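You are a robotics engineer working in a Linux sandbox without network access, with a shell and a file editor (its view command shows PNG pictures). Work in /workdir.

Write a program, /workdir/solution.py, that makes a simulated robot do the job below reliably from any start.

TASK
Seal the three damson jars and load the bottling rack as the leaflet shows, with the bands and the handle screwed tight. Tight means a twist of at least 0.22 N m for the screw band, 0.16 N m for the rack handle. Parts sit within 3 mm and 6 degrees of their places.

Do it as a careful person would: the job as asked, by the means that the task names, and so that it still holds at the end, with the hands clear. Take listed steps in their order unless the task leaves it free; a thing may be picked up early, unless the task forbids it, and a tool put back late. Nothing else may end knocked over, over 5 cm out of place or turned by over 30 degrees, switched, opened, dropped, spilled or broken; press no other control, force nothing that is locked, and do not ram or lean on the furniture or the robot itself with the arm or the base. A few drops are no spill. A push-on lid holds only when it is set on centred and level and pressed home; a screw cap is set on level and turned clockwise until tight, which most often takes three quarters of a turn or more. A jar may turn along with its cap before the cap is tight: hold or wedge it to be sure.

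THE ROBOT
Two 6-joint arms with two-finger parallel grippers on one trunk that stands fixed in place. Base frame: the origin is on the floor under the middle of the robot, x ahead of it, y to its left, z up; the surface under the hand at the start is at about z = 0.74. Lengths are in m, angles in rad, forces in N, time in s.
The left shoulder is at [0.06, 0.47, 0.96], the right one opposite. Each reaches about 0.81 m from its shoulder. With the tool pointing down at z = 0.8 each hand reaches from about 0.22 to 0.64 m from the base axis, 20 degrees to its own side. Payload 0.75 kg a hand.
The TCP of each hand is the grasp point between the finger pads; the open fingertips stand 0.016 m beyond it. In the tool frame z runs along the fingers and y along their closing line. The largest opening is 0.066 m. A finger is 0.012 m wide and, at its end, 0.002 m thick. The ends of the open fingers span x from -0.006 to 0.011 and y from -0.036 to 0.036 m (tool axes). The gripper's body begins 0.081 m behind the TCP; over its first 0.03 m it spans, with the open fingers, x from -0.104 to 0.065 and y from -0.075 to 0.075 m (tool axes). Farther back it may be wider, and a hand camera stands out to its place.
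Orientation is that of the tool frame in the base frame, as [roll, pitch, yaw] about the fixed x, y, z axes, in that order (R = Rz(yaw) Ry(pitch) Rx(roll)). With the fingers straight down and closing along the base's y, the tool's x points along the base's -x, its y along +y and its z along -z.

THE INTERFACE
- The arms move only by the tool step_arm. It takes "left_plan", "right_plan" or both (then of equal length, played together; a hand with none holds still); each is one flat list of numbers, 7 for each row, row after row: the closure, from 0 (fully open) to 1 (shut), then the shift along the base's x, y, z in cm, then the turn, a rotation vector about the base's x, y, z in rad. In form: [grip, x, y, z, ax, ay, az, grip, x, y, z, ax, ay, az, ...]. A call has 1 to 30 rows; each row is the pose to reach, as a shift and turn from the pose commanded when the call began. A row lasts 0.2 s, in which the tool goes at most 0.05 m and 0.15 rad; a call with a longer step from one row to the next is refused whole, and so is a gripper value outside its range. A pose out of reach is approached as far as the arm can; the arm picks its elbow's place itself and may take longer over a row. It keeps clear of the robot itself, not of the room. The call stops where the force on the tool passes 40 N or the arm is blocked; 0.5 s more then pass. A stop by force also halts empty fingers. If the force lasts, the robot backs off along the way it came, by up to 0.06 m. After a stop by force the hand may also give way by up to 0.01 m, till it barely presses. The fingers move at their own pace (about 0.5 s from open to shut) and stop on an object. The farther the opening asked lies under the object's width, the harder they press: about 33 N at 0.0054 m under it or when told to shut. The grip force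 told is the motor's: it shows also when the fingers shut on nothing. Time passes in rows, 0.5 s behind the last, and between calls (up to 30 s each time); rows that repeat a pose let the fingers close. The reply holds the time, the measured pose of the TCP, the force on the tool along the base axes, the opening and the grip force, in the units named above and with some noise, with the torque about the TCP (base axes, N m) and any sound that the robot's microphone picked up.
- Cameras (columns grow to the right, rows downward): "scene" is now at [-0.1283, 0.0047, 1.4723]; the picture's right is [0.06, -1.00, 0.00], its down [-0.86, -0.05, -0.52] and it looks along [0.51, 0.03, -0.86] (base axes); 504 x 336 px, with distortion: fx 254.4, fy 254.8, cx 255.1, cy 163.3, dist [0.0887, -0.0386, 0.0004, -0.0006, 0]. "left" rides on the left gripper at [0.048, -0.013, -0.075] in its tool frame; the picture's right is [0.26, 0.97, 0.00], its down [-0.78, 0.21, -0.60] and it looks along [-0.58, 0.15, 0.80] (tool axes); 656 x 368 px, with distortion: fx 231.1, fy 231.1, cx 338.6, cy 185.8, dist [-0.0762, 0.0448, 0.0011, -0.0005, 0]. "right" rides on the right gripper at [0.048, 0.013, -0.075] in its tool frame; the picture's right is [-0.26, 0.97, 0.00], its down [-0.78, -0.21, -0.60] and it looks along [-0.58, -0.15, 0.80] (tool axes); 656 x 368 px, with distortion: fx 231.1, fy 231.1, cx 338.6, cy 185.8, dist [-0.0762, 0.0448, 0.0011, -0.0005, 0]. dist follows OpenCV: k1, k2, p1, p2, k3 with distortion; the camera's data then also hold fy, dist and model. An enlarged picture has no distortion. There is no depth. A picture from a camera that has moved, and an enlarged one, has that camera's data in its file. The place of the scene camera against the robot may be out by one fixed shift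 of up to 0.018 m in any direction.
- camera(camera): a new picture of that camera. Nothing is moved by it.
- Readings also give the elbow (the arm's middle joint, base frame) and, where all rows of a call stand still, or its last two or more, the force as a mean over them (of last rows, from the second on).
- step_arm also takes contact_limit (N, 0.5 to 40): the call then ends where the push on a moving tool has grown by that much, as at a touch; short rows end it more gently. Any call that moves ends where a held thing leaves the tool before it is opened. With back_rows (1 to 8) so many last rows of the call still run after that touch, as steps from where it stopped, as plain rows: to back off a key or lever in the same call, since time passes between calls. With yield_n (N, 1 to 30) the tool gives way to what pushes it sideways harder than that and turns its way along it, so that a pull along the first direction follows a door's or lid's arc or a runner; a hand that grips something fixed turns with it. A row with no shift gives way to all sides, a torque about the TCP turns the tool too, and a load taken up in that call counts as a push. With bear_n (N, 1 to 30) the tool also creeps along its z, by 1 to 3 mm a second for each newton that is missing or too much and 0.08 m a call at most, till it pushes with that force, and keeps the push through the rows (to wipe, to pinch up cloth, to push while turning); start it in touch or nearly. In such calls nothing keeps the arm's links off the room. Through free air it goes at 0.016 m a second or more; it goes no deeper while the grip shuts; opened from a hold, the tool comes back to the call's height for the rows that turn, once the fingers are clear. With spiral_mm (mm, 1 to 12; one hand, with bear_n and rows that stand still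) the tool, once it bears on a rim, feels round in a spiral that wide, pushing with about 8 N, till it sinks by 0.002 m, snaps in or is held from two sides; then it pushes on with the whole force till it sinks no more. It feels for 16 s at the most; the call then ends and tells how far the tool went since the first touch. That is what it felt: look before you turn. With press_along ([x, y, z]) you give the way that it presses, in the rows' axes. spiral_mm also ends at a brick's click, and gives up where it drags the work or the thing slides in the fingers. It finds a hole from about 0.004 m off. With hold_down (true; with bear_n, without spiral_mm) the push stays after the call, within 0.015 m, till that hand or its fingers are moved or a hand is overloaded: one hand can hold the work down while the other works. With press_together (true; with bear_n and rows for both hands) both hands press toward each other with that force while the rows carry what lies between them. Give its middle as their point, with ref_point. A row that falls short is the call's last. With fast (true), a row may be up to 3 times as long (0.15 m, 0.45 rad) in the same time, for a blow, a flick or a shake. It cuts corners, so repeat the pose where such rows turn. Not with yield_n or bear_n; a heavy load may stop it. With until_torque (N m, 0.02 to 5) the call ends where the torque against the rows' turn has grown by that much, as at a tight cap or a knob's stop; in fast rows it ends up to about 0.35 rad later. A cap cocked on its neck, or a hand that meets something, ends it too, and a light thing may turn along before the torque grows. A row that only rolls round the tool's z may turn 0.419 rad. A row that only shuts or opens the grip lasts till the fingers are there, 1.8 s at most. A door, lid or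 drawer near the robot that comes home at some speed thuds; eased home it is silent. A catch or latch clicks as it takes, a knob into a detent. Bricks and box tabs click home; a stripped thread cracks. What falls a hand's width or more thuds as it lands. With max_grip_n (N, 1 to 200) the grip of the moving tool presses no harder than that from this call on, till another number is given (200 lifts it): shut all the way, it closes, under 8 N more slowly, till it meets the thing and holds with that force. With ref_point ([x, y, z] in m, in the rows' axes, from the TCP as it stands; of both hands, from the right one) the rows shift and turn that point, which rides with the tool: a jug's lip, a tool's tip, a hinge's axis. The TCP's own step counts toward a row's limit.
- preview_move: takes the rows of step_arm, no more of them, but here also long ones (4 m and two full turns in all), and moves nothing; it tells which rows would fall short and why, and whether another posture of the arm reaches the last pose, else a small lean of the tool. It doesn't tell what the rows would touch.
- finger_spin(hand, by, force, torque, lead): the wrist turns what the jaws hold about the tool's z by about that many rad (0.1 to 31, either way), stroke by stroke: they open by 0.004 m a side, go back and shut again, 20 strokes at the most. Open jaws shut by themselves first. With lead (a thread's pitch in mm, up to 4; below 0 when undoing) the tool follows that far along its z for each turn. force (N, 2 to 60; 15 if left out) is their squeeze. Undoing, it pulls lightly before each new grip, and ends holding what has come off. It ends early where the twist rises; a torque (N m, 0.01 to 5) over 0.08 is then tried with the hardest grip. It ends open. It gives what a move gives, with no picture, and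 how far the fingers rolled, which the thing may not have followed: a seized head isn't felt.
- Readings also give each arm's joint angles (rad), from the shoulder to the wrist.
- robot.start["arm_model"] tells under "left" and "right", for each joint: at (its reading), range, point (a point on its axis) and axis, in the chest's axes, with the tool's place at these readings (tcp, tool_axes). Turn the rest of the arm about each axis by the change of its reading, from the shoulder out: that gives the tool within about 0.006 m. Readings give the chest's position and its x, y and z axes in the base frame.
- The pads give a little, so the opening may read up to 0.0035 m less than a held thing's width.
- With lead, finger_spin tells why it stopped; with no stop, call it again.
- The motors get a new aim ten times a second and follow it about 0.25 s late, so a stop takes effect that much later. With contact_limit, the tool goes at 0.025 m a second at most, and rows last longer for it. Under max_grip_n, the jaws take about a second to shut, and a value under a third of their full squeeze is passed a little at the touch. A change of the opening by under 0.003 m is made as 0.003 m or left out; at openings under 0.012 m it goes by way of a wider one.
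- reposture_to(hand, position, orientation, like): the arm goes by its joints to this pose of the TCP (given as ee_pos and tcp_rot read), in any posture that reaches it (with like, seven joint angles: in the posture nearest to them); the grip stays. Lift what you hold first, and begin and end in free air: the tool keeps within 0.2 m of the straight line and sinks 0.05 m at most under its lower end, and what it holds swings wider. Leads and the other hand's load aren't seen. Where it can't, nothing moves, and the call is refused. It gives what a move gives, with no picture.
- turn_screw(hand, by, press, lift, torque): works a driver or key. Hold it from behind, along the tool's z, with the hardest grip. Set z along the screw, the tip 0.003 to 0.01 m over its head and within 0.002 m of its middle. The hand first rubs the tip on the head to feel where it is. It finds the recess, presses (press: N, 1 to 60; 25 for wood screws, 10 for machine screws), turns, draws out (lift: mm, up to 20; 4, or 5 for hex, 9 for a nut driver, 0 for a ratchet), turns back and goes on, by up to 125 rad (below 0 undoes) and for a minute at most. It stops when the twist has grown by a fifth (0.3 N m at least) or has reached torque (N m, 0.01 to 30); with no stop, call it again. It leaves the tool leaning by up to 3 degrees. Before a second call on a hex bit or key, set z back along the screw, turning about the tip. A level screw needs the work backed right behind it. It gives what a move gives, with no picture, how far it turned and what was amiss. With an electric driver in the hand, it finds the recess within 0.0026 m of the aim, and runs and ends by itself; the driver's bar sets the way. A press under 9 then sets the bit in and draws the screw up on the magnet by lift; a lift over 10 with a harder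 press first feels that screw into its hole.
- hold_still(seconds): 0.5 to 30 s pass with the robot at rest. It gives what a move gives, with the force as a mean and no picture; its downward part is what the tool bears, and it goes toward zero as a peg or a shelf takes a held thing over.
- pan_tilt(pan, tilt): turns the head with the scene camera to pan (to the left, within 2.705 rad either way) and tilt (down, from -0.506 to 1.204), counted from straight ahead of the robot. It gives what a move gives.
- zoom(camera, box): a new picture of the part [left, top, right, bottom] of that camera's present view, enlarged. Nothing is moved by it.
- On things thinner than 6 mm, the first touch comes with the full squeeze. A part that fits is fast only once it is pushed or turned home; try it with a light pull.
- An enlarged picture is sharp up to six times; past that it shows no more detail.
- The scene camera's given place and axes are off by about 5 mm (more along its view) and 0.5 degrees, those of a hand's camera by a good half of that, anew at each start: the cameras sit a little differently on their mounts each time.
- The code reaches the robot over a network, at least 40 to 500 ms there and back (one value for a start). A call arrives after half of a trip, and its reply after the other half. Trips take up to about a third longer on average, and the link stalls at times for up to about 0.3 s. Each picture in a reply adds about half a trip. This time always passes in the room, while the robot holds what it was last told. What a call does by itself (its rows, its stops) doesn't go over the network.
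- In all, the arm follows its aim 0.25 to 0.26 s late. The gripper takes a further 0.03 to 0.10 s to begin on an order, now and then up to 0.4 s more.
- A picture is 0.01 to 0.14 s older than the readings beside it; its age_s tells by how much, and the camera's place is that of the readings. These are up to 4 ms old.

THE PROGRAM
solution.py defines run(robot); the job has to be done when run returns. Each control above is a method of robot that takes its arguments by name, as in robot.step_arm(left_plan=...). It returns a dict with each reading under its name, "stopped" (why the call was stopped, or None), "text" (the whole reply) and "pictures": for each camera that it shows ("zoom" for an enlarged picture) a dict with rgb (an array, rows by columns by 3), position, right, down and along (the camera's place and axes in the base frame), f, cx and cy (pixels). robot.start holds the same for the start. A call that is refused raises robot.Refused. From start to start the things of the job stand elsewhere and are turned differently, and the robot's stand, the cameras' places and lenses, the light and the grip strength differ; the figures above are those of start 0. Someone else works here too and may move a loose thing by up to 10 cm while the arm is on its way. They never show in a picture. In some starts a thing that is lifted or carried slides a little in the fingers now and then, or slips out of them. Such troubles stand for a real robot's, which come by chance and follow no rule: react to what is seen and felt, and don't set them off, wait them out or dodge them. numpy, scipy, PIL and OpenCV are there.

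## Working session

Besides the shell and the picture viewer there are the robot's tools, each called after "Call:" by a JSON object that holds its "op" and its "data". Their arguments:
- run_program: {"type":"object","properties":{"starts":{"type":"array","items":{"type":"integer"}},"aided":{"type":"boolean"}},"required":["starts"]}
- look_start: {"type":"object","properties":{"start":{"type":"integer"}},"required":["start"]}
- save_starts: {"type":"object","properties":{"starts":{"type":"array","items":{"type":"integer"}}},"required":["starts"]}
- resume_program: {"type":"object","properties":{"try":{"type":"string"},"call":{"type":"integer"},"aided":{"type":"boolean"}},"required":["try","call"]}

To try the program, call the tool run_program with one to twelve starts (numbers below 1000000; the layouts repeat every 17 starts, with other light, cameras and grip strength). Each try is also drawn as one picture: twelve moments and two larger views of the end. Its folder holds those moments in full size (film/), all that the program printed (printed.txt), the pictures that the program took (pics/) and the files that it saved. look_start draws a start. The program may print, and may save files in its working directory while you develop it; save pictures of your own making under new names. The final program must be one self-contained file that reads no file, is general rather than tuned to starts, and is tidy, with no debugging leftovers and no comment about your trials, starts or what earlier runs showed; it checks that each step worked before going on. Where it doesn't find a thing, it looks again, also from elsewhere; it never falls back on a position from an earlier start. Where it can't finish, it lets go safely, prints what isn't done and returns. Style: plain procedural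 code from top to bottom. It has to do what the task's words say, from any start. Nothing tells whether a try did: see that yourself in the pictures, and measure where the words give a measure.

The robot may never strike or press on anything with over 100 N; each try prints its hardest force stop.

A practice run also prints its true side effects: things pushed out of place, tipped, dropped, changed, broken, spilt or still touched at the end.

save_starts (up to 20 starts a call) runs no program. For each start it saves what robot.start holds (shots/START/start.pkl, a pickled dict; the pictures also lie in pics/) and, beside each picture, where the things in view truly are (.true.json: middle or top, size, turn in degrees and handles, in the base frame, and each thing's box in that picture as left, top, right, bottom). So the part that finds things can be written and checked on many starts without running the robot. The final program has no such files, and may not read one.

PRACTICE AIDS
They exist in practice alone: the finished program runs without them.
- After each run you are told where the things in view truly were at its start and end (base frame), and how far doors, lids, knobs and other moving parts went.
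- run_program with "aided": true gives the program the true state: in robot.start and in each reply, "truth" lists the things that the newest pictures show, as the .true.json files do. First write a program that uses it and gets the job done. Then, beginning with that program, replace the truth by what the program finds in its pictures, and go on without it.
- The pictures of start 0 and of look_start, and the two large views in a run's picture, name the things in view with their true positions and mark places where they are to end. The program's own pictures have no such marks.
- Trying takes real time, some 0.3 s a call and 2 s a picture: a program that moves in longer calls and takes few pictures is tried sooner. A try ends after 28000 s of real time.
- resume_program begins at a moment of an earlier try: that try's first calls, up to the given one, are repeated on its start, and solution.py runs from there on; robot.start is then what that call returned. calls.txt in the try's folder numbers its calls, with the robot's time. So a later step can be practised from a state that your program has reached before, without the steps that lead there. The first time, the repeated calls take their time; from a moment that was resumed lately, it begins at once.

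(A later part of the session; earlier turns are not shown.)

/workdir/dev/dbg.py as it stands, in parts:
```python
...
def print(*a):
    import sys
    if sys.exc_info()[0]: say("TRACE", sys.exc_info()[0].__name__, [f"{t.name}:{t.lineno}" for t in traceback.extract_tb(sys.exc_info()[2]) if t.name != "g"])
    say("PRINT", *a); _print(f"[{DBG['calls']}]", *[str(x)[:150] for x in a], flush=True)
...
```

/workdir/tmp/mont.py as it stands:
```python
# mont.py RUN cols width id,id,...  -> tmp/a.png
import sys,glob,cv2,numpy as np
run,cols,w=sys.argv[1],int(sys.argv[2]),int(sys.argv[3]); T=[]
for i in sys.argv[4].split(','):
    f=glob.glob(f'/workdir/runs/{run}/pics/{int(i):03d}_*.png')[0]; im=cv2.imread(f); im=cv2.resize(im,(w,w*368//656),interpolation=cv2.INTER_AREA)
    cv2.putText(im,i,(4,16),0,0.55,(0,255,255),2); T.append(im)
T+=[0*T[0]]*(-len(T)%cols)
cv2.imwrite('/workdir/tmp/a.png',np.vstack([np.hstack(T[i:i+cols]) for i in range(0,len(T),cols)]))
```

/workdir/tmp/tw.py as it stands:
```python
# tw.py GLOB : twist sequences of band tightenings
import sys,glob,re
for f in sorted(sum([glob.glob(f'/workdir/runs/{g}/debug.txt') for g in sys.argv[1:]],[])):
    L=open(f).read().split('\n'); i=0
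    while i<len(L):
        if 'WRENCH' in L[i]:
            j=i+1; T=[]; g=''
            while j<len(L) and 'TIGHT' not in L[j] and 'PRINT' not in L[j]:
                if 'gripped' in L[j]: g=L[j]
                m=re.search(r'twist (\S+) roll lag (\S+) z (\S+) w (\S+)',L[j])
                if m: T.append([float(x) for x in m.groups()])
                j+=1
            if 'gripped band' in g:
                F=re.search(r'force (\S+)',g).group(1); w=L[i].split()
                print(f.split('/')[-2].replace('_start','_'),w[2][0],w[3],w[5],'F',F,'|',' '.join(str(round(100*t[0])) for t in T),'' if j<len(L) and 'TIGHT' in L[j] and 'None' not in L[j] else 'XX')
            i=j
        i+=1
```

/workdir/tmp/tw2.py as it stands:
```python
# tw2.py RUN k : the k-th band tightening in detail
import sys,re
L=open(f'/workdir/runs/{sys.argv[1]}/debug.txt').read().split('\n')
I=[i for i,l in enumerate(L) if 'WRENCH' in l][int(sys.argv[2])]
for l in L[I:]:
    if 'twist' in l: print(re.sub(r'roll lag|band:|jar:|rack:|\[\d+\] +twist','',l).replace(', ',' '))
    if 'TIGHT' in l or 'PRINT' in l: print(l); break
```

```bash
cd /workdir && cat src/e_space.py; grep -n "SHAPE = " -A32 src/c_vision.py
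```

```text
# ---------------------------------------------------------------- free space

PAD = 0.0023  # the middle of the fingertips lies this far along the tool's x
TIP = 0.016
DECK = (np.array([-0.1, 0.0, 0.7]), EYE), np.array([0.272, 0.8, 0.135])
WALL = (np.array([0.4, -0.82, 1.0]), EYE), np.array([1.0, 0.2, 1.0])
PARK = np.array([0.0, -0.28, 1.85, 0.0, 1.57, 0.0])


def finger_section(back, width, side):
    """The corners of a finger's cross-section this far (mm) behind its tip, in the tool's frame."""
    return [(x / 1e3, side * (width / 2 + y / 1e3), TIP - back / 1e3)
            for x in (-2.6 - 0.385 * back, 7.1 + 0.25 * back) for y in (0.1 * back, min(1.7 + 0.5 * back, 27))]


def hand_spheres(width):
    """Spheres (x, y, z, radius in the tool's frame) that cover the gripper, its camera and the wrist."""
    spheres = []
    for side in (-1, 1):
        for back in (0, 4, 9, 15, 22, 30, 39, 49, 60, 72):
            a, b, c, d = np.array(finger_section(back, width, side))
            spheres += [(*p, 0.0) for p in (a, b, c, d, (a + c) / 2, (b + d) / 2)]
    body = [(0, y, -85, 23) for y in (-56, -28, 0, 28, 56)] + [(52, y, -82, 17) for y in (-14, 14)]
    body += [(30, 0, -95, 22), (-50, 0, -110, 29), (-80, 0, -112, 31)] + [(0, 0, z, 38) for z in (-120, -160, -200)]
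    return np.vstack([spheres, np.array(body) / 1e3])


def part_spheres(kind):
    """Points over a part's outside, as spheres of no size in its own frame."""
    rims = [r * heading(a) + z * UP for _, _, _, r, z0, z1, _ in SHAPE[kind]
            for z in np.linspace(z0, z1, int((z1 - z0) / 0.015) + 2)
            for a in np.linspace(0, 2 * np.pi, 12 if r > 0.01 else 4, endpoint=False)]
    return np.column_stack([rims, np.zeros(len(rims))])


def carried(pose, spheres):
    return np.column_stack([pose[0] + spheres[:, :3] @ pose[1].T, spheres[:, 3]])


def gap_to_part(spheres, kind, pose):
    """The least distance from the spheres to a part; below zero they are in it."""
    P = (spheres[:, :3] - pose[0]) @ pose[1]
    x, y, r_in, r_out, z0, z1 = np.array([t[:6] for t in SHAPE[kind]]).T[:, :, None]
    r = np.hypot(P[:, 0] - x, P[:, 1] - y)
    dr, dz = np.maximum(r - r_out, np.where(r_in > 0.01, r_in - r, -1)), np.maximum(z0 - P[:, 2], P[:, 2] - z1)
    outside = np.hypot(np.maximum(dr, 0), np.maximum(dz, 0))
    return float((outside + np.minimum(np.maximum(dr, dz), 0) - spheres[:, 3]).min())


def gap_to_box(spheres, pose, half):
    d = np.abs((spheres[:, :3] - pose[0]) @ pose[1]) - half
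    return float((np.linalg.norm(np.maximum(d, 0), axis=1) + np.minimum(d.max(1), 0) - spheres[:, 3]).min())


def gap_to_boxes(spheres, *names):
    return min([1.0] + [gap_to_box(spheres, *box) for name in names for box in WORLD["boxes"].get(name, ())])


def gap(spheres, skip=(), enough=0.03):
    """The least distance, up to enough, from the spheres to the things on the table and the room around it."""
    low, high = spheres[:, :3].min(0) - 0.04 - enough, spheres[:, :3].max(0) + 0.04 + enough
    gaps = [gap_to_box(spheres, *DECK) - 0.01, gap_to_box(spheres, *WALL), gap_to_boxes(spheres, *WORLD["boxes"])]
    for part in WORLD["parts"]:
        p = part["pose"][0]
        if not part.get("hand") and not any(part is other for other in skip):
            if (p > low - SIZE[part["kind"]]).all() and (p < high + SIZE[part["kind"]]).all():
                gaps.append(gap_to_part(spheres, part["kind"], part["pose"]))
    return min(enough, min(gaps) + WORLD["grazing"])


def no_room(text):
    """The error for a step that finds no room; till a step works, the hands may graze things by a little more."""
    WORLD["grazing"] = min(0.006, WORLD["grazing"] + 0.002)
    return RuntimeError(text)


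def headroom(spheres):
    return float((spheres[:, 2] - spheres[:, 3]).min()) - TABLE


def arm_spheres(hand, q, spheres):
    """Spheres over the forearm and all that the tool carries, at readings q."""
    elbow, wrist = chain(hand, q)[3][2:4]
    forearm = [(*(elbow + share * (wrist - elbow)), 0.04) for share in (0.0, 0.25, 0.5, 0.75)]
    return np.vstack([carried(tool_pose(hand, q), spheres), forearm])


def tool_spheres(hand):
    """The gripper as it is, with the part it holds."""
    spheres, part = hand_spheres(ARM[hand]["width"]), ARM[hand]["held"]
    return spheres if part is None else np.vstack([spheres, carried(part["grip"], part_spheres(part["kind"]))])


def raised(hand, q, height):
    """Joint angles that lift the tool straight up, or where that is out of reach, by the shoulder."""
    pose = tool_pose(hand, q)
    higher = joints_for(hand, shifted(pose, height * UP))
    if higher is not None and np.abs(higher - q).max() < 0.8:
        return higher
    return q - np.array([0, height / max(0.25, norm((pose[0] - SHOULDER[hand])[:2])), 0, 0, 0, 0])


def upright(hand, q):
    """Joint angles like q at which a jar in the hand is upright."""
    part = ARM[hand]["held"]
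    if part is None or part["kind"] != "jar":
        return q
    p, R = tool_pose(hand, q)
    level = joints_for(hand, (p, swing(R @ part["grip"][1][:, 2], UP) @ R))
    return level if level is not None and np.abs(level - q).max() < 1.0 else q


def joint_path(hand, stations):
    """Steps of a row's length from one set of joint angles to the next."""
    path = []
    for a, b in zip(stations, stations[1:]):
        n = int(max(norm(forward(hand, b)[0] - forward(hand, a)[0]) / 0.03, np.abs(b - a).max() / 0.12)) + 1
        path += [upright(hand, a + (b - a) * (i + 1) / n) for i in range(n)]
    return path


def climb(hand, q, level):
    """Joint angles from q straight up, step by step, till the tool is at this level over the table."""
    way = [q]
    while tool_pose(hand, way[-1])[0][2] < TABLE + level and len(way) < 16:
        way.append(raised(hand, way[-1], 0.025))
    return way


def travel(hand, goal):
    """Take the arm to joint angles goal, over whatever stands in the way."""
    if ARM[hand]["lost"]:
        recover_command(hand)
    start, spheres, best = ARM[hand]["q"], tool_spheres(hand), (-np.inf, None)

    def room(q):
        around = arm_spheres(hand, q, spheres)
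        return min(gap(around), headroom(around))

    ends = [(tool_pose(hand, q)[0], min(room(q), 0.02) - 0.002) for q in (start, goal)]
    for level in (0.0, 0.06, 0.1, 0.14, 0.18, 0.22, 0.26, 0.3, 0.34):
        up, down = climb(hand, start, level), climb(hand, goal, level)[::-1]
        path = joint_path(hand, up + up[1:][-1:] + down[:-1][:1] + down)
        rooms = np.array([room(q) for q in path])
        needs = [min([0.02] + [need + 0.3 * norm((tool_pose(hand, q)[0] - p)[:2]) for p, need in ends]) for q in path]
        spare = (rooms - needs).min()
        if spare > best[0] and rooms.min() > min(ends[0][1], ends[1][1], 0.006) - 0.003:
            best = spare, path
        if spare >= 0:
            break
    if best[1] is None:
        raise no_room(f"no free way for the {hand} arm")
    drive(hand, best[1])


def park(hand):
    goal = upright(hand, PARK)
    if np.abs(ARM[hand]["q"] - goal).max() > 0.1:
        travel(hand, goal)
12:SHAPE = {
13-    "rack": [tube(104.6, 0, 4, "t"), tube(13.8, 4, 20, "tw"), tube(3, 20, 34.2, "tw")]
14-    + [tube(34.45, 4, 26, "tTw", 31.5, 1e3 * c[0], 1e3 * c[1]) for c in CUPS],
15-    "jar": [tube(30, 0, 64, "bwg"), tube(26, 64, 84, "g"), tube(20.2, 84, 92, "g"), tube(27.3, 3, 63, "w"),
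16-            tube(23, 63, 81, "")],
17-    "ring": [tube(26, 0, 2.4, "tbTBw", 21)],
18-    "lid": [tube(26, 0, 9.2)],
19-    "band": [tube(29.6, 0, 3.6, "bB", 28), tube(29.35, 3.6, 22.9, "tw", 28), tube(28.4, 21.6, 23.7, "TB", 20)],
20-    "handle": [tube(14, 0, 4, "tbBw", 3.3), tube(8, 4, 95.4, "w"), tube(16.95, 95.4, 134.7, "tbTw", 4.1)],
21-    "thermometer": [tube(0.3, 0, 2, "b"), tube(1.3, 2, 4, ""), tube(2.9, 4, 85.4, "w"), tube(20.8, 85.4, 98)],
22-}
23-# Between the fingers, a band's wall mirrors them and loses its colour; there it is known by all of its edges instead.
24-SHAPE["held band"] = SHAPE["band"][:2] + [tube(28.4, 21.6, 23.7, "tTB", 20)]
25-# Arcs that show on a jar's glass top: radius, height, from and to which angle off the viewer, darker inside (1) or out.
26-JAR_ARCS = [(20.0, 84.3, 0, 50, -1), (23.2, 80.7, 0, 150, 1), (26.7, 78.0, 0, 90, 1), (26.4, 80.4, 0, 30, -1),
27-            (25.9, 83.9, 30, 180, 1), (20.0, 91.9, 70, 180, 1), (20.6, 84.0, 135, 180, 1), (29.3, 65.3, 60, 115, 1)]
28-HEIGHT = {kind: max(t[5] for t in tubes) for kind, tubes in SHAPE.items()}
29-RADIUS = {kind: max(t[3] for t in tubes) for kind, tubes in SHAPE.items()}
30-SIZE = {kind: np.hypot(HEIGHT[kind], RADIUS[kind]) for kind in SHAPE}
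31-# Parts that stand out by their colour are found by their outline in this mix of the log red, green and blue.
32-TINT = {"ring": np.array([1.0, -1.0, 0.0]), "band": np.array([0.4, 0.6, -1.0]), "jar": np.array([-0.5, -0.4, -0.3])}
33-
34-
35-def middle(kind, pose):
36-    return pose[0] + pose[1][:, 2] * HEIGHT[kind] / 2
37-
38-
39-def opaque(kind):
40-    return [t for t in SHAPE[kind] if "g" not in t[6]]
41-
42-
43-def hidden(eye, points, tubes, slack=0.0003):
44-    """Which of the points lie behind one of the tubes, seen from eye (all in the tubes' frame)."""
```

```bash
cd /workdir && cat dev/drill2.py; ls -d runs/044*; python3 tmp/tw.py '044*' '038*' | cut -c1-170; cat build.sh
```

```text
_tighten2 = tighten
def tighten(part):
    done = DBG.setdefault("drilled", [])
    if part["kind"] != "band" or part["place"] in done: return _tighten2(part)
    done.append(part["place"]); mode = len(done)
    hand, grip, tool, side = wrench_stance(part)
    tool = grasp(hand, part, grip, tool, 200); WORLD["wrenched"].add(("band", part["place"]))
    pivot = np.r_[part["pose"][0][:2], TABLE + 0.015]; hinge = side * unit(cross(UP, rz(-0.3) @ tool[1][:, 1])); n = 0
    for step, (tilt, rise) in enumerate([(9, 3.6), (12, 5), (14, 7), (16, 9), (18, 10), (20, 10), (22, 10), (24, 9), (25, 8)]):
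        pose = moved(moved(tool, pivot, np.r_[0, 0, 0, -step * 0.01 * UP]), pivot, np.r_[rise / 1e3 * UP, np.radians(tilt) * hinge])
        if joints_for(hand, pose) is None: break
        twist(glide(hand, pose, 0.004, push=press(2 if tilt < 23 else 6), free=False), hand, UP)
    say("DRILL", mode)
    if mode == 2: twist(glide(hand, tool, 0.004, free=False), hand, UP)
    let_go(hand, grip["opening"]); WORLD["mishaps"].pop()
    if mode == 1: raise RuntimeError("DRILL")
    return hand, False
_load2 = load
def load(kind):
    if kind not in LONG: _load2(kind)
runs/044_start0
runs/044_start1
runs/044_start14
runs/044_start3
runs/044_start4
runs/044_start8
038_137 r 24 0.99 F 33.3 | -6 -8 3 35 16 23 64 
038_137 r 24 1.01 F 33.4 | 7 12 8 12 10 16 3 32 40 43 
038_137 r 0 0.44 F 33.2 | 7 10 8 8 2 8 4 7 13 16 27 48 
038_140 l 12 1.01 F 28.2 | 5 9 9 10 23 28 50 
038_140 l 12 1.01 F 28.3 | 3 7 13 10 15 15 9 4 3 14 16 17 33 39 44 
038_140 l 12 0.98 F 27.8 | 1 10 8 11 8 16 19 37 19 25 29 25 14 26 31 48 
038_143 l 0 1.01 F 32.7 | 10 21 27 23 25 24 29 33 46 
038_143 l 0 0.97 F 33.3 | -3 -3 -2 3 4 -3 2 -2 6 4 4 8 4 1 3 -2 1 7 2 0 -1 7 8 9 8 18 18 42 
038_143 l 0 1.00 F 32.8 | 5 12 14 15 23 33 47 
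038_144 r 0 0.97 F 24.1 | 14 15 14 15 23 41 44 
038_144 r 0 0.99 F 23.9 | 7 8 12 13 19 17 28 42 
038_144 r 0 0.99 F 24.1 | 8 10 19 19 34 47 
038_148 r 0 0.98 F 33.1 | 6 10 7 4 1 4 6 12 6 12 14 29 33 44 
038_148 r 0 0.99 F 33.1 | 1 1 -5 2 6 9 13 22 19 21 31 15 21 26 52 
038_148 r 0 0.99 F 33.3 | 0 11 23 15 23 27 24 9 7 4 12 20 45 
038_150 l 24 1.01 F 26.3 | 13 1 14 20 25 35 16 13 -9 -6 9 10 23 39 67 
038_150 l 0 0.55 F 26.0 | -2 3 3 2 2 10 11 20 33 36 47 
044_0 l 0 0.94 F 32.7 | 6 -1 -9 -2 6 7 7 15 -4 XX
044_0 l 12 0.98 F 32.8 | -2 12 11 22 23 26 37 43 
044_0 l 24 0.94 F 33.2 | -17 -15 0 18 11 9 16 9 22 11 5 1 -5 1 -3 -4 7 6 8 6 16 8 22 12 19 17 23 31 36 46 
044_0 r 0 0.55 F 32.9 | -7 4 5 -7 -6 17 11 14 3 2 1 3 7 6 1 11 0 1 6 5 9 11 18 22 29 10 22 33 43 
044_1 r 24 0.97 F 28.1 | -1 -6 -5 -13 -7 -15 -9 -11 6 XX
044_1 r 24 0.96 F 28.0 | -13 -2 5 13 5 11 21 25 21 22 11 22 19 31 43 
044_1 r 24 1.01 F 27.7 | 2 -5 7 -3 4 -2 -6 -7 -12 -1 0 0 2 1 0 -12 9 18 17 19 12 -4 -2 7 12 13 22 47 
044_1 r 0 0.60 F 27.9 | -1 2 1 -5 7 3 -1 12 2 1 7 8 1 2 -2 13 9 7 8 9 13 19 30 29 40 51 
044_14 l 24 0.99 F 32.9 | -1 1 11 12 11 21 2 9 26 XX
044_14 l 24 1.01 F 32.8 | 2 1 21 25 26 28 30 58 
044_14 l 0 0.69 F 33.2 | -4 -5 -5 -10 -9 4 -7 -8 -1 6 0 2 6 -2 8 17 24 29 18 5 8 5 8 10 30 41 47 
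044_3 l 24 0.95 F 29.4 | 0 -7 0 2 4 1 14 12 5 XX
044_3 l 12 0.98 F 28.6 | 6 16 27 25 31 44 
044_3 l 12 0.99 F 28.6 | 1 0 4 9 20 5 17 17 22 -5 1 3 3 5 3 3 4 12 13 12 10 15 31 40 54 
044_3 l 0 0.74 F 29.1 | -1 -2 1 -10 4 4 3 9 7 5 1 6 5 -3 -1 -1 7 12 17 14 22 26 9 13 17 30 37 53 
044_4 l 0 0.95 F 33.1 | 2 12 -5 7 4 -3 -1 -7 -5 XX
044_4 l 0 0.96 F 33.4 | 1 4 8 4 4 13 12 21 31 42 59 
044_4 l 0 1.04 F 33.0 | 1 -4 2 -8 0 1 1 16 7 -1 5 1 1 8 0 3 12 16 16 27 39 49 
044_4 l 0 1.01 F 33.3 | -2 -4 -4 -6 -10 -2 -4 8 12 1 1 2 4 7 -4 14 17 16 6 6 6 19 26 45 
044_8 r 0 0.95 F 33.0 | 3 5 2 6 5 3 12 16 -3 XX
044_8 r 12 0.97 F 32.8 | -6 15 27 13 10 5 8 13 26 28 42 
044_8 l 0 0.55 F 32.6 | -1 3 9 11 24 18 19 19 13 3 2 6 -1 7 4 -4 3 6 9 22 37 38 26 29 29 16 1 2 12 9 39 34 25 28 46 
044_8 r 12 1.00 F 32.5 | 5 -10 0 4 7 2 3 4 4 7 -1 6 11 2 -4 1 16 30 23 39 34 37 16 4 2 16 21 38 50 
#!/bin/sh
# ./build.sh            -> final solution.py
# [SNAP=file] ./build.sh dev [files] -> with logging (and an experiment's run())
cd /workdir
if [ "$1" = dev ]; then shift; cat src/[a-z]_*.py dev/dbg.py "$@" > solution.py; echo "run = guarded(run)" >> solution.py
  if [ -n "$SNAP" ]; then echo "SNAP = '$(base64 -w0 $SNAP)'" >> solution.py; python3 -c "import pickle,sys;print('resume at call',pickle.load(open('$SNAP','rb'))[2])"; else echo "SNAP = None" >> solution.py; fi
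else cat src/[a-z]_*.py > solution.py; fi
python3 -m py_compile solution.py && wc -l solution.py
```

```bash
cd /workdir && cat src/g_cups.py; grep -n "^def " src/g_find.py src/f_look.py
```

```text
# ---------------------------------------------------------------- the places in the rack

STEPS = ("jar", "ring", "lid", "band", "handle", "thermometer")
FLAT = ("ring", "lid", "band")
LONG = ("handle", "thermometer")
PLACES = CUPS + [np.zeros(3)]
# What a part sits on, how high over that part's foot, how deep it goes over or into it, and how far it screws down.
BASE = {"jar": "rack", "ring": "jar", "lid": "ring", "band": "lid", "handle": "rack", "thermometer": "handle"}
SEAT = {"jar": 0.004, "ring": 0.084, "lid": 0.0028, "band": -0.0062, "handle": 0.024, "thermometer": 0.05}
DEPTH = {"jar": 0.022, "ring": 0.008, "lid": 0.0055, "band": 0.017, "handle": 0.01, "thermometer": 0.085}
THREAD = {"band": 0.0048, "handle": 0.0035}


def loose(*kinds):
    return [part for part in WORLD["parts"] if not part.get("done") and (part["kind"] in kinds or not kinds)]


def stack(place):
    """The parts that are in a cup (0, 1, 2) or on the stud (3), from the bottom up."""
    return sorted((part for part in WORLD["parts"] if part.get("place") == place), key=lambda part: STEPS.index(part["kind"]))


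def open_places(kind):
    """The places that are ready for a part of this kind."""
    places, below = ((3,), LONG.index(kind)) if kind in LONG else ((0, 1, 2), STEPS.index(kind))
    return [place for place in places if len(stack(place)) == below]


def base_of(kind, place):
    return WORLD["rack"] if BASE[kind] == "rack" else next(part for part in stack(place) if part["kind"] == BASE[kind])


def seat_of(kind, place):
    """The pose in which a part is put in a place."""
    p, R = base_of(kind, place)["pose"]
    return p + R @ (SEAT[kind] * UP + (PLACES[place] if BASE[kind] == "rack" else 0)), EYE


def levelled(pose):
    return np.r_[pose[0][:2], TABLE], rz(np.arctan2(pose[1][1, 0], pose[1][0, 0]))


def move_rack(pose):
    """Take the rack to have this pose, and all that is in it to be in its place."""
    WORLD["rack"]["pose"] = pose
    for place in range(len(PLACES)):
        for part in stack(place):
            sunk = THREAD[part["kind"]] if part.get("tight") else 0.0
            part["pose"] = seat_of(part["kind"], place)[0] - sunk * UP, pose[1]


def forget(part):
    WORLD["parts"] = [other for other in WORLD["parts"] if other is not part]


def others_than(*skip):
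    """Kind and pose of the parts that are not in a hand, but for these."""
    return [(part["kind"], part["pose"]) for part in WORLD["parts"]
            if not part.get("hand") and not any(part is other for other in skip)]
src/g_find.py:15:def mask_robot(view):
src/g_find.py:32:def colours(view):
src/g_find.py:50:def silhouette(view, parts, grow=0.0):
src/g_find.py:62:def known(*kinds):
src/g_find.py:66:def lattice(x, y, z):
src/g_find.py:70:def scan(view, evidence, on, off, yaws, ahead=0.0):
src/g_find.py:85:def boxes(pose, *spans):
src/g_find.py:90:def mask_leaflet(view):
src/g_find.py:105:def find_leaflet(view):
src/g_find.py:117:def find_stands(view):
src/g_find.py:133:def unexplained(view):
src/g_find.py:144:def clues(view, kind):
src/g_find.py:163:def attitudes(kind):
src/g_find.py:172:def resting(kind, R):
src/g_find.py:177:def best_shift(views, kind, pose, shifts, stride, covers):
src/g_find.py:186:def hunt(views, kind, place, reach, lifts, covers):
src/g_find.py:198:def polish(views, kind, pose, reach, sway, covers):
src/g_find.py:209:def quality(views, kind, fit, covers):
src/g_find.py:226:def candidates(view, kind):
src/g_find.py:242:def plumbed(kind, pose):
src/g_find.py:247:def inspect(part):
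src/g_find.py:271:def missing(kind):
src/g_find.py:275:def laid_flat(view, pose):
src/g_find.py:282:def at_open_seat(view, kind, centre):
src/g_find.py:288:def gather(view, wary):
src/g_find.py:305:def sweep():
src/g_find.py:320:def table_view():
src/g_find.py:330:def find_rack(view):
src/g_find.py:339:def get_bearings():
src/g_find.py:354:def gone(view, part):
src/g_find.py:363:def survey(wary):
src/g_find.py:381:def search_table(wary):
src/f_look.py:8:def hand_view(hand, points=None):
src/f_look.py:23:def zoom_box(lens, points):
src/f_look.py:32:def surroundings(kind, pose, margin):
src/f_look.py:38:def mask_fingers(view, width):
src/f_look.py:51:def finger_edges(width):
src/f_look.py:63:def calibrate_fingers(hand, views):
src/f_look.py:80:def viewpoints(hand, target, distance, height, tries=200):
src/f_look.py:94:def rack_sighting(hand, view, search):
src/f_look.py:105:def solve_errors(sightings):
src/f_look.py:130:def calibrate_arm(hand, sightings):
src/f_look.py:159:def table_grid(step, height=0.0):
src/f_look.py:165:def joined_view(camera, lens, points, times):
src/f_look.py:192:def scene_view():
```

```bash
cd /workdir && sed -n 240,420p src/g_find.py; python3 tmp/tw2.py 044_start0 0;  python3 tmp/tw2.py 044_start8 2 | awk 'NR%2==0'
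```

```text
def plumbed(kind, pose):
    """A jar that seems to lean a little stands upright."""
    return (middle(kind, pose) - HEIGHT[kind] / 2 * UP, EYE) if kind == "jar" and pose[1][2, 2] > 0.96 else pose


def inspect(part):
    """Look at a part that may lie in any way from two sides; tells whether it is there."""
    kind, views = part["kind"], []
    target = middle(kind, part["pose"])
    choices = [(hand, q, unit(camera_pose(hand, q)[0] - target)) for hand in SIDE if ARM[hand]["held"] is None
               for q in viewpoints(hand, target, 0.25, 0.115)]
    for _ in range(2 if choices else 0):
        hand, q, _ = min(choices, key=lambda c: posture_cost(c[1]) - 2 * c[2][2] - sum(
            6 * min(0.7, angle(c[2], view["pose"][0] - target)) + (view["hand"] == c[0]) for view in views))
        park(OTHER[hand])
        travel(hand, q)
        views.append(hand_view(hand, target + 1e3 * (HEIGHT[kind] / 2 + 0.04) * lattice([-1, 1], [-1, 1], 0)))
        mask_robot(views[-1])
    if not views:
        return False
    covers = [(other, pose) for other, pose in others_than(part) if other != "ring"]
    clue = part["pose"][0] + part["pose"][1][:, 2] * CLUE[kind][0] / 1e3
    poses = [part["pose"]] + [pose for _, pose in hunt(views, kind, clue, 0.027, np.arange(0, 41, 4), covers)[:4]]
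    fits = [polish(views, kind, pose, 0.007, 0.3 if kind in FLAT else 0.12, covers) for pose in poses]
    score, fit = max(((quality(views, kind, fit, covers), fit) for fit in fits), key=lambda pair: pair[0])
    part["pose"] = plumbed(kind, fit["pose"])
    return score > WORLD["strictness"] * (0.3 if kind in ("jar", "band") else 0.4)


def missing(kind):
    return COUNT[kind] - sum(part["kind"] == kind for part in WORLD["parts"])


def laid_flat(view, pose):
    """A level ring lies on its rest or else on the table, which settles how far along the line of sight it is."""
    ray = pose[0] - view["pose"][0]
    high, low = (pose[0] + ray * (TABLE + z - pose[0][2]) / ray[2] for z in (0.018, 0.0))
    return high if gap_to_boxes(np.r_[high, 0][None], "ring rest") < 0.012 else low, EYE


def at_open_seat(view, kind, centre):
    """Whether what the view shows at this point may rather be a part that sits in a place thought to be empty."""
    eye = view["pose"][0]
    return any(norm(cross(unit(centre - eye), middle(kind, seat_of(kind, place)) - eye)) < 0.025 for place in open_places(kind))


def gather(view, wary):
    """Add the missing parts that this view shows; when wary, even those that should simply stand are inspected."""
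    for kind in [kind for kind in COUNT if missing(kind)]:
        tried = [middle(kind, pose) for _, pose in known(kind)]
        for fit in candidates(view, kind):
            new = all(norm(fit["centre"] - centre) > 1.4 * RADIUS[kind] for centre in tried)
            likely = fit["quality"] > WORLD["strictness"] * (0.5 if kind in ("ring", "thermometer") else 0.33)
            if missing(kind) and new and likely and not at_open_seat(view, kind, fit["centre"]):
                part = {"kind": kind, "pose": fit["pose"]}
                WORLD["parts"].append(part)
                tried.append(fit["centre"])
                if kind == "ring" and abs(fit["pose"][1][2, 2]) > 0.995 and not wary:
                    part["pose"] = laid_flat(view, fit["pose"])
                elif (wary or kind in TILTS) and not inspect(part):
                    forget(part)


def sweep():
    """Views from the hands over all of the table, beginning where the robot's deck hides it from the head."""
    for x in (0.27, 0.44, 0.61):
        for hand, y in (("left", 0.5), ("left", 0.22), ("right", -0.08), ("right", -0.38)):
            target = np.array([x, y, TABLE])
            choices = viewpoints(hand, target, 0.32, 0.15, 400)
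            if choices:
                park(OTHER[hand])
                travel(hand, min(choices, key=lambda q: norm(turn_of(tool_pose(hand, q)[1] @ DOWN.T) * [1, 0.6, 1.5])))
                view = hand_view(hand, target + lattice([-100, 100], [-150, 150], 0))
                mask_robot(view)
                mask_leaflet(view)
                yield view


def table_view():
    view = scene_view()
    view["pose"] = compose(WORLD.get("head error", (np.zeros(3), EYE)), view["pose"])
    mask_robot(view)
    WORLD["boxes"].pop("leaflet", None)
    find_leaflet(view)
    mask_leaflet(view)
    return view


def find_rack(view):
    """The rack's pose, from this view or else from the hands."""
    for view in itertools.chain([view], sweep()):
        fits = candidates(view, "rack")
        if fits and fits[0]["quality"] > (0.4 if "rack" in WORLD else 0.5):
            return levelled(fits[0]["pose"])
    raise RuntimeError("the rack is not found")


def get_bearings():
    """Find the rack, and by it learn the errors of both arms and of the head's camera."""
    WORLD["parts"], sightings = [], []
    WORLD["rack"] = rack = {"kind": "rack", "pose": find_rack(table_view()), "done": True}
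    WORLD["parts"].append(rack)
    for hand in SIDE:
        calibrate_arm(hand, sightings)
    view = scene_view()
    mask_robot(view)
    fit = align([view], [("rack", rack["pose"])], [0.015] * 3 + [0.009] * 3, 0.04, reach=0.003)
    if fit["good"] < 0.5:
        raise RuntimeError("the head does not see the rack where the hands did")
    WORLD["head error"] = compose(rack["pose"], invert(fit["pose"]))


def gone(view, part):
    """Whether a loose part is plainly no longer where it was."""
    kind, covers = part["kind"], others_than(part)
    shown = in_view(view, seen_edges(view, kind, part["pose"], covers)[1]).sum()
    fit = align([view], [(kind, part["pose"])], [0.005, 0.005, 0.0003] + [0.01] * 3, 0.008, covers)
    seen = quality([view], kind, fit, covers) > 0.35 and norm(fit["motion"][:3]) < 0.009
    return not seen and shown > 0.6 * len(seen_edges(view, kind, part["pose"])[1])


def survey(wary):
    """See from the head where the rack is, which parts have gone and where the missing ones are; gives that view."""
    view, rack = table_view(), WORLD["rack"]
    move_rack(levelled(rack["pose"]))
    fit = align([view], [("rack", rack["pose"])], [0.005, 0.005, 0.001, 0.002, 0.002, 0.03], 0.015, others_than(rack))
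    if fit["good"] < 0.45:
        p, R = find_rack(view)
        move_rack((p, max((R @ rz(k * 2 * np.pi / 3) for k in range(3)), key=lambda R: R[:, 0] @ rack["pose"][1][:, 0])))
    elif norm(fit["motion"][:2]) > 0.003:
        move_rack(levelled(fit["pose"]))
    find_stands(view)
    for part in loose():
        if at_open_seat(view, part["kind"], middle(part["kind"], part["pose"])) or gone(view, part):
            forget(part)
    gather(view, wary)
    return view


def search_table(wary):
    """Look with the hands for the parts that are still missing, and note how far the table is known to reach.

    After a search in vain, the next one settles for poorer matches.
    """
    for view in sweep() if any(missing(kind) for kind in COUNT) else ():
        gather(view, wary)
        if not any(missing(kind) for kind in COUNT):
            break
    WORLD["strictness"] = max(0.5, 0.8 * WORLD["strictness"]) if any(missing(kind) for kind in COUNT) else 1.0
    feet = [middle(*part) for part in others_than()] + [box[0][0] for spans in WORLD["boxes"].values() for box in spans]
    WORLD["table"] = cv2.convexHull(np.float32([*WORLD.get("table", ()), *np.array(feet)[:, :2]])).reshape(-1, 2)
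 0.06  3 z 846.9 w 0.0581 [435 39 835] y80 t9 [441 38 794] y85 t9  [381 33 757] y-87 t0
 -0.01  4 z 846.8 w 0.0581 [432 40 835] y80 t11 [440 38 795] y85 t11  [380 33 757] y-87 t0
 -0.09  4 z 846.7 w 0.0581 [430 41 836] y80 t12 [439 39 795] y85 t12  [380 34 757] y-87 t0
 -0.02  2 z 846.3 w 0.0585 [428 42 836] y81 t13 [437 41 796] y86 t13  [379 35 757] y-86 t0
 0.06  -0 z 846.1 w 0.0583 [426 43 836] y82 t14 [436 42 796] y87 t14  [378 36 757] y-86 t0
 0.07  -1 z 846.1 w 0.0583 [425 44 836] y83 t15 [435 43 797] y88 t15  [378 36 757] y-85 t0
 0.07  -7 z 846.2 w 0.0583 [422 44 837] y83 t17 [434 43 797] y88 t17  [378 36 757] y-85 t0
 0.15  1 z 845.8 w 0.058 [418 45 837] y83 t20 [432 43 799] y89 t20  [378 36 757] y-85 t0
 -0.04  -0 z 845.5 w 0.0578 [416 45 837] y83 t22 [431 43 799] y90 t22  [378 36 757] y-85 t0
[495] PRINT Trying again: DRILL.
 0.03  -4 z 847.9 w 0.0579 [337 19 835] y158 t11 [342 25 795] y-59 t11  
 0.11  -11 z 848.4 w 0.0582 [337 16 836] y157 t13 [342 24 796] y-59 t13  [372 -30 757] y-96 t0
 0.18  -13 z 848.6 w 0.0586 [336 13 837] y156 t15 [341 23 797] y-58 t15  [372 -30 757] y-96 t0
 0.19  -18 z 848.8 w 0.0586 [335 9 838] y156 t19 [341 21 799] y-58 t19  [372 -30 757] y-96 t0
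 0.03  -6 z 844.4 w 0.0579 [347 32 833] y157 t3 [346 31 791] y-58 t3  
 0.06  -3 z 843.6 w 0.0582 [344 31 832] y96 t0 [344 31 790] y-119 t0  
 0.07  -7 z 843.2 w 0.0582 [344 31 832] y36 t0 [344 31 790] y-178 t0  
 -0.04  4 z 847.9 w 0.0582 [337 21 835] y6 t10 [341 26 794] y152 t10  
 0.06  -2 z 847.9 w 0.0582 [336 20 835] y2 t11 [341 26 795] y147 t11  
 0.22  -15 z 848.2 w 0.0582 [336 19 835] y-2 t11 [341 26 795] y144 t11  
 0.38  -29 z 848.0 w 0.0582 [337 19 835] y-5 t11 [342 25 795] y142 t11  
 0.29  -26 z 847.4 w 0.0586 [338 18 835] y-8 t11 [342 25 795] y140 t11  
 0.16  -10 z 847.2 w 0.0586 [338 18 835] y-13 t11 [342 25 795] y135 t11  
 0.02  -5 z 847.2 w 0.0586 [337 17 835] y-18 t12 [342 24 795] y130 t12  
 0.09  -12 z 847.2 w 0.0586 [337 16 835] y-22 t13 [341 24 795] y126 t13  [371 -30 757] y-96 t0
 0.34  -29 z 846.8 w 0.0582 [337 15 835] y-23 t13 [341 24 795] y125 t13  [371 -30 757] y-96 t0
 0.28  -19 z 846.0 w 0.0576 [337 15 835] y-23 t13 [341 24 795] y125 t13  [371 -30 757] y-96 t0
[885] TIGHT left
```

```bash
cd /workdir && python3 tmp/mont.py 049_start220 4 400 901,921,924,938,941,952,955,969,972,984,987,997,1003,1005,1007,883
```

```text
(no output)
```

View /workdir/tmp/a.png

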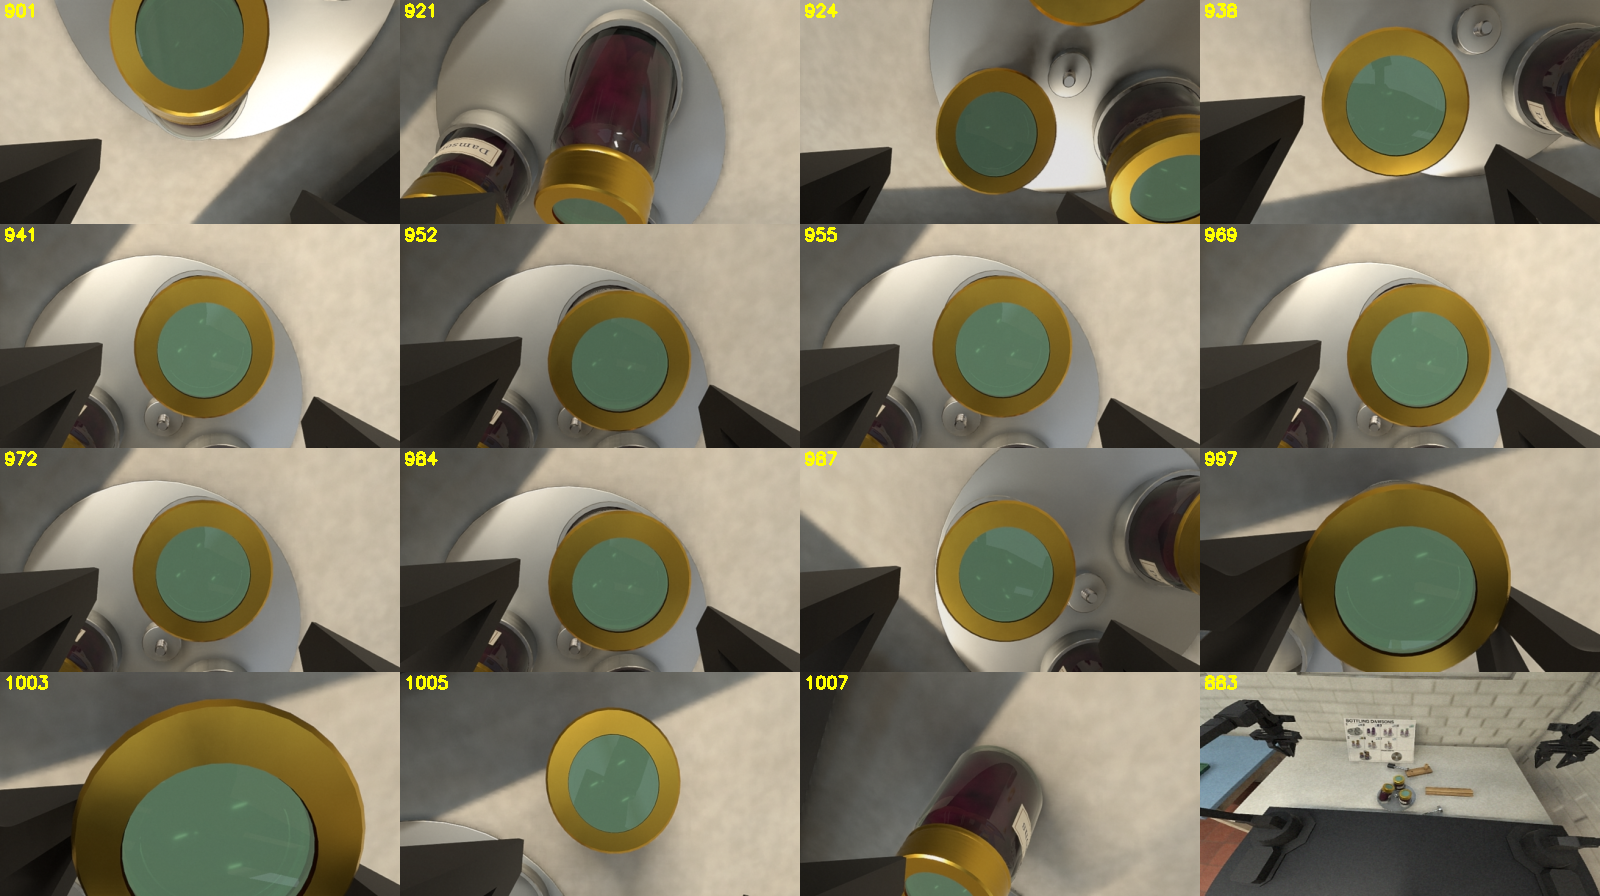

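```bash
cd /workdir && cat > tmp/tw3.py <<'E'
# tw3.py RUN : run-down of bands: per sub-stroke band-jar turn / band turn, jar z
import sys,re,glob
import numpy as np
w=lambda a:(a+180)%360-180
for f in sorted(sum([glob.glob(f'/workdir/runs/{g}/debug.txt') for g in sys.argv[1:]],[])):
    out=[];last=None;mode=None
    for l in open(f):
        if 'STROKE' in l: mode='run'; last=None; s=l.split()[2][0]+l.split()[3]; out.append('|')
        if 'WRENCH' in l: mode=None; out.append('W\n   ')
        m=re.search(r'twist (\S+) .* z (\S+) w.*band:\[(\d+), (-?\d+), (\d+)\] y(\S+) t\S+ jar:\[(\d+), (-?\d+), (\d+)\] y(\S+)',l)
        if m and mode=='run':
            v=[float(x) for x in m.groups()]
            if last: out.append(f"{round(-w((v[5]-v[9])-(last[5]-last[9]))/3.)}"+("^" if v[8]>790 else ""))
            last=v
    print(f.split('/')[-2],'\n   ',' '.join(out).replace('| | ','|')[:700])
E
python3 tmp/tw3.py 040_start176 040_start170 041_start194 041_start203 042_start199 042_start190
```

```text
040_start170 
    | 3 1 5 1 6 9 8 7 6 5 | 8 6 9 5^ 7^ 9^ 6^ 9^ 9 | W
    | 0 0 0 0 | W
    | 9 10 10 10 6 9 5 8 6 7 | 9 3 10^ 9^ 8 6^ 7 6 2 | W
    | 8 10 10 10 9 7 10 10 10 6 | 10 10 10^ 10^ 4^ 0^ 0^ 0^ 0 | W
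    ||| W
   
040_start176 
    | 9 9 10^ 10^ 7 | 10 10^ 10^ 10^ 7^ | 10 9 9^ 9^ 0^ | 0 0^ 0^ | W
    | 7 10 8^ 2^ 1^ 2 6 3 3 1 | 6 9 4^ 3^ 6^ 8^ 5 5 9 | W
    | 5 0 0 0 | W
    | 10 10 9 2 6 7 8 10 6 6 | 10 9 8 1^ 8^ 8^ 9^ 5 0 | W
    ||| W
   
041_start194 
    | 4 8 10 5 4 | 10 10 7 7 7 | 3^ 5^ 0 5 | 3 7 6 8 | W
    | 10 6 9 8 4 5 3 7 7 7 | 10 10 9 10 10 6 9 8 1 | W
    | 6 8 7 10 7^ 10^ 10 9 9 5 | 9 10 7 7 8 8 10 3 0 | W
    ||| W
   
041_start203 
    | 8 7 5 4 10 8 8 9 2 4 | 7^ 9^ 10 5^ 2 6^ 5 9 4^ | W
    | 10 9 10 10 10 8 10 8 4 7 3 | 5 8 8 8 7 7 5 0^ 0 | W
    | 5 9 10 10 10 4 10 9 8 6 | 9 10 8 8 4 7 8 0 0 | W
    ||| W
   
042_start190 
    | 7 7 7 | 8 7^ 8^ | 10^ 7 7^ | 9 8^ 7^ | 9^ 0^ 0^ | 0 0^ 0^ | W
    | 9 3 2 0 | 10 9 10 7 | 10^ 10 7 8 7 | 10^ 8^ 6^ 0^ 0 |W
    | 10 10 10 10 9 8 10 9 9 8 | 10^ 10^ 10^ 7^ 0^ 0 0 0 0 | W
    ||||| W
   
042_start199 
    | 10 7 2 6 10 6 6 9 9 10 | 7 8 9 9 9 9 2 3 1 | W
    | 5 7 10 6 7 7 8 7 7 2 | 10 10 8 7 4 9 6 7 0 | W
    | 9 1 8 8 8 9 5 8 6 4 | 9 7 7 10 2 10 7 5 7 | W
    ||| W
    |W
   
```

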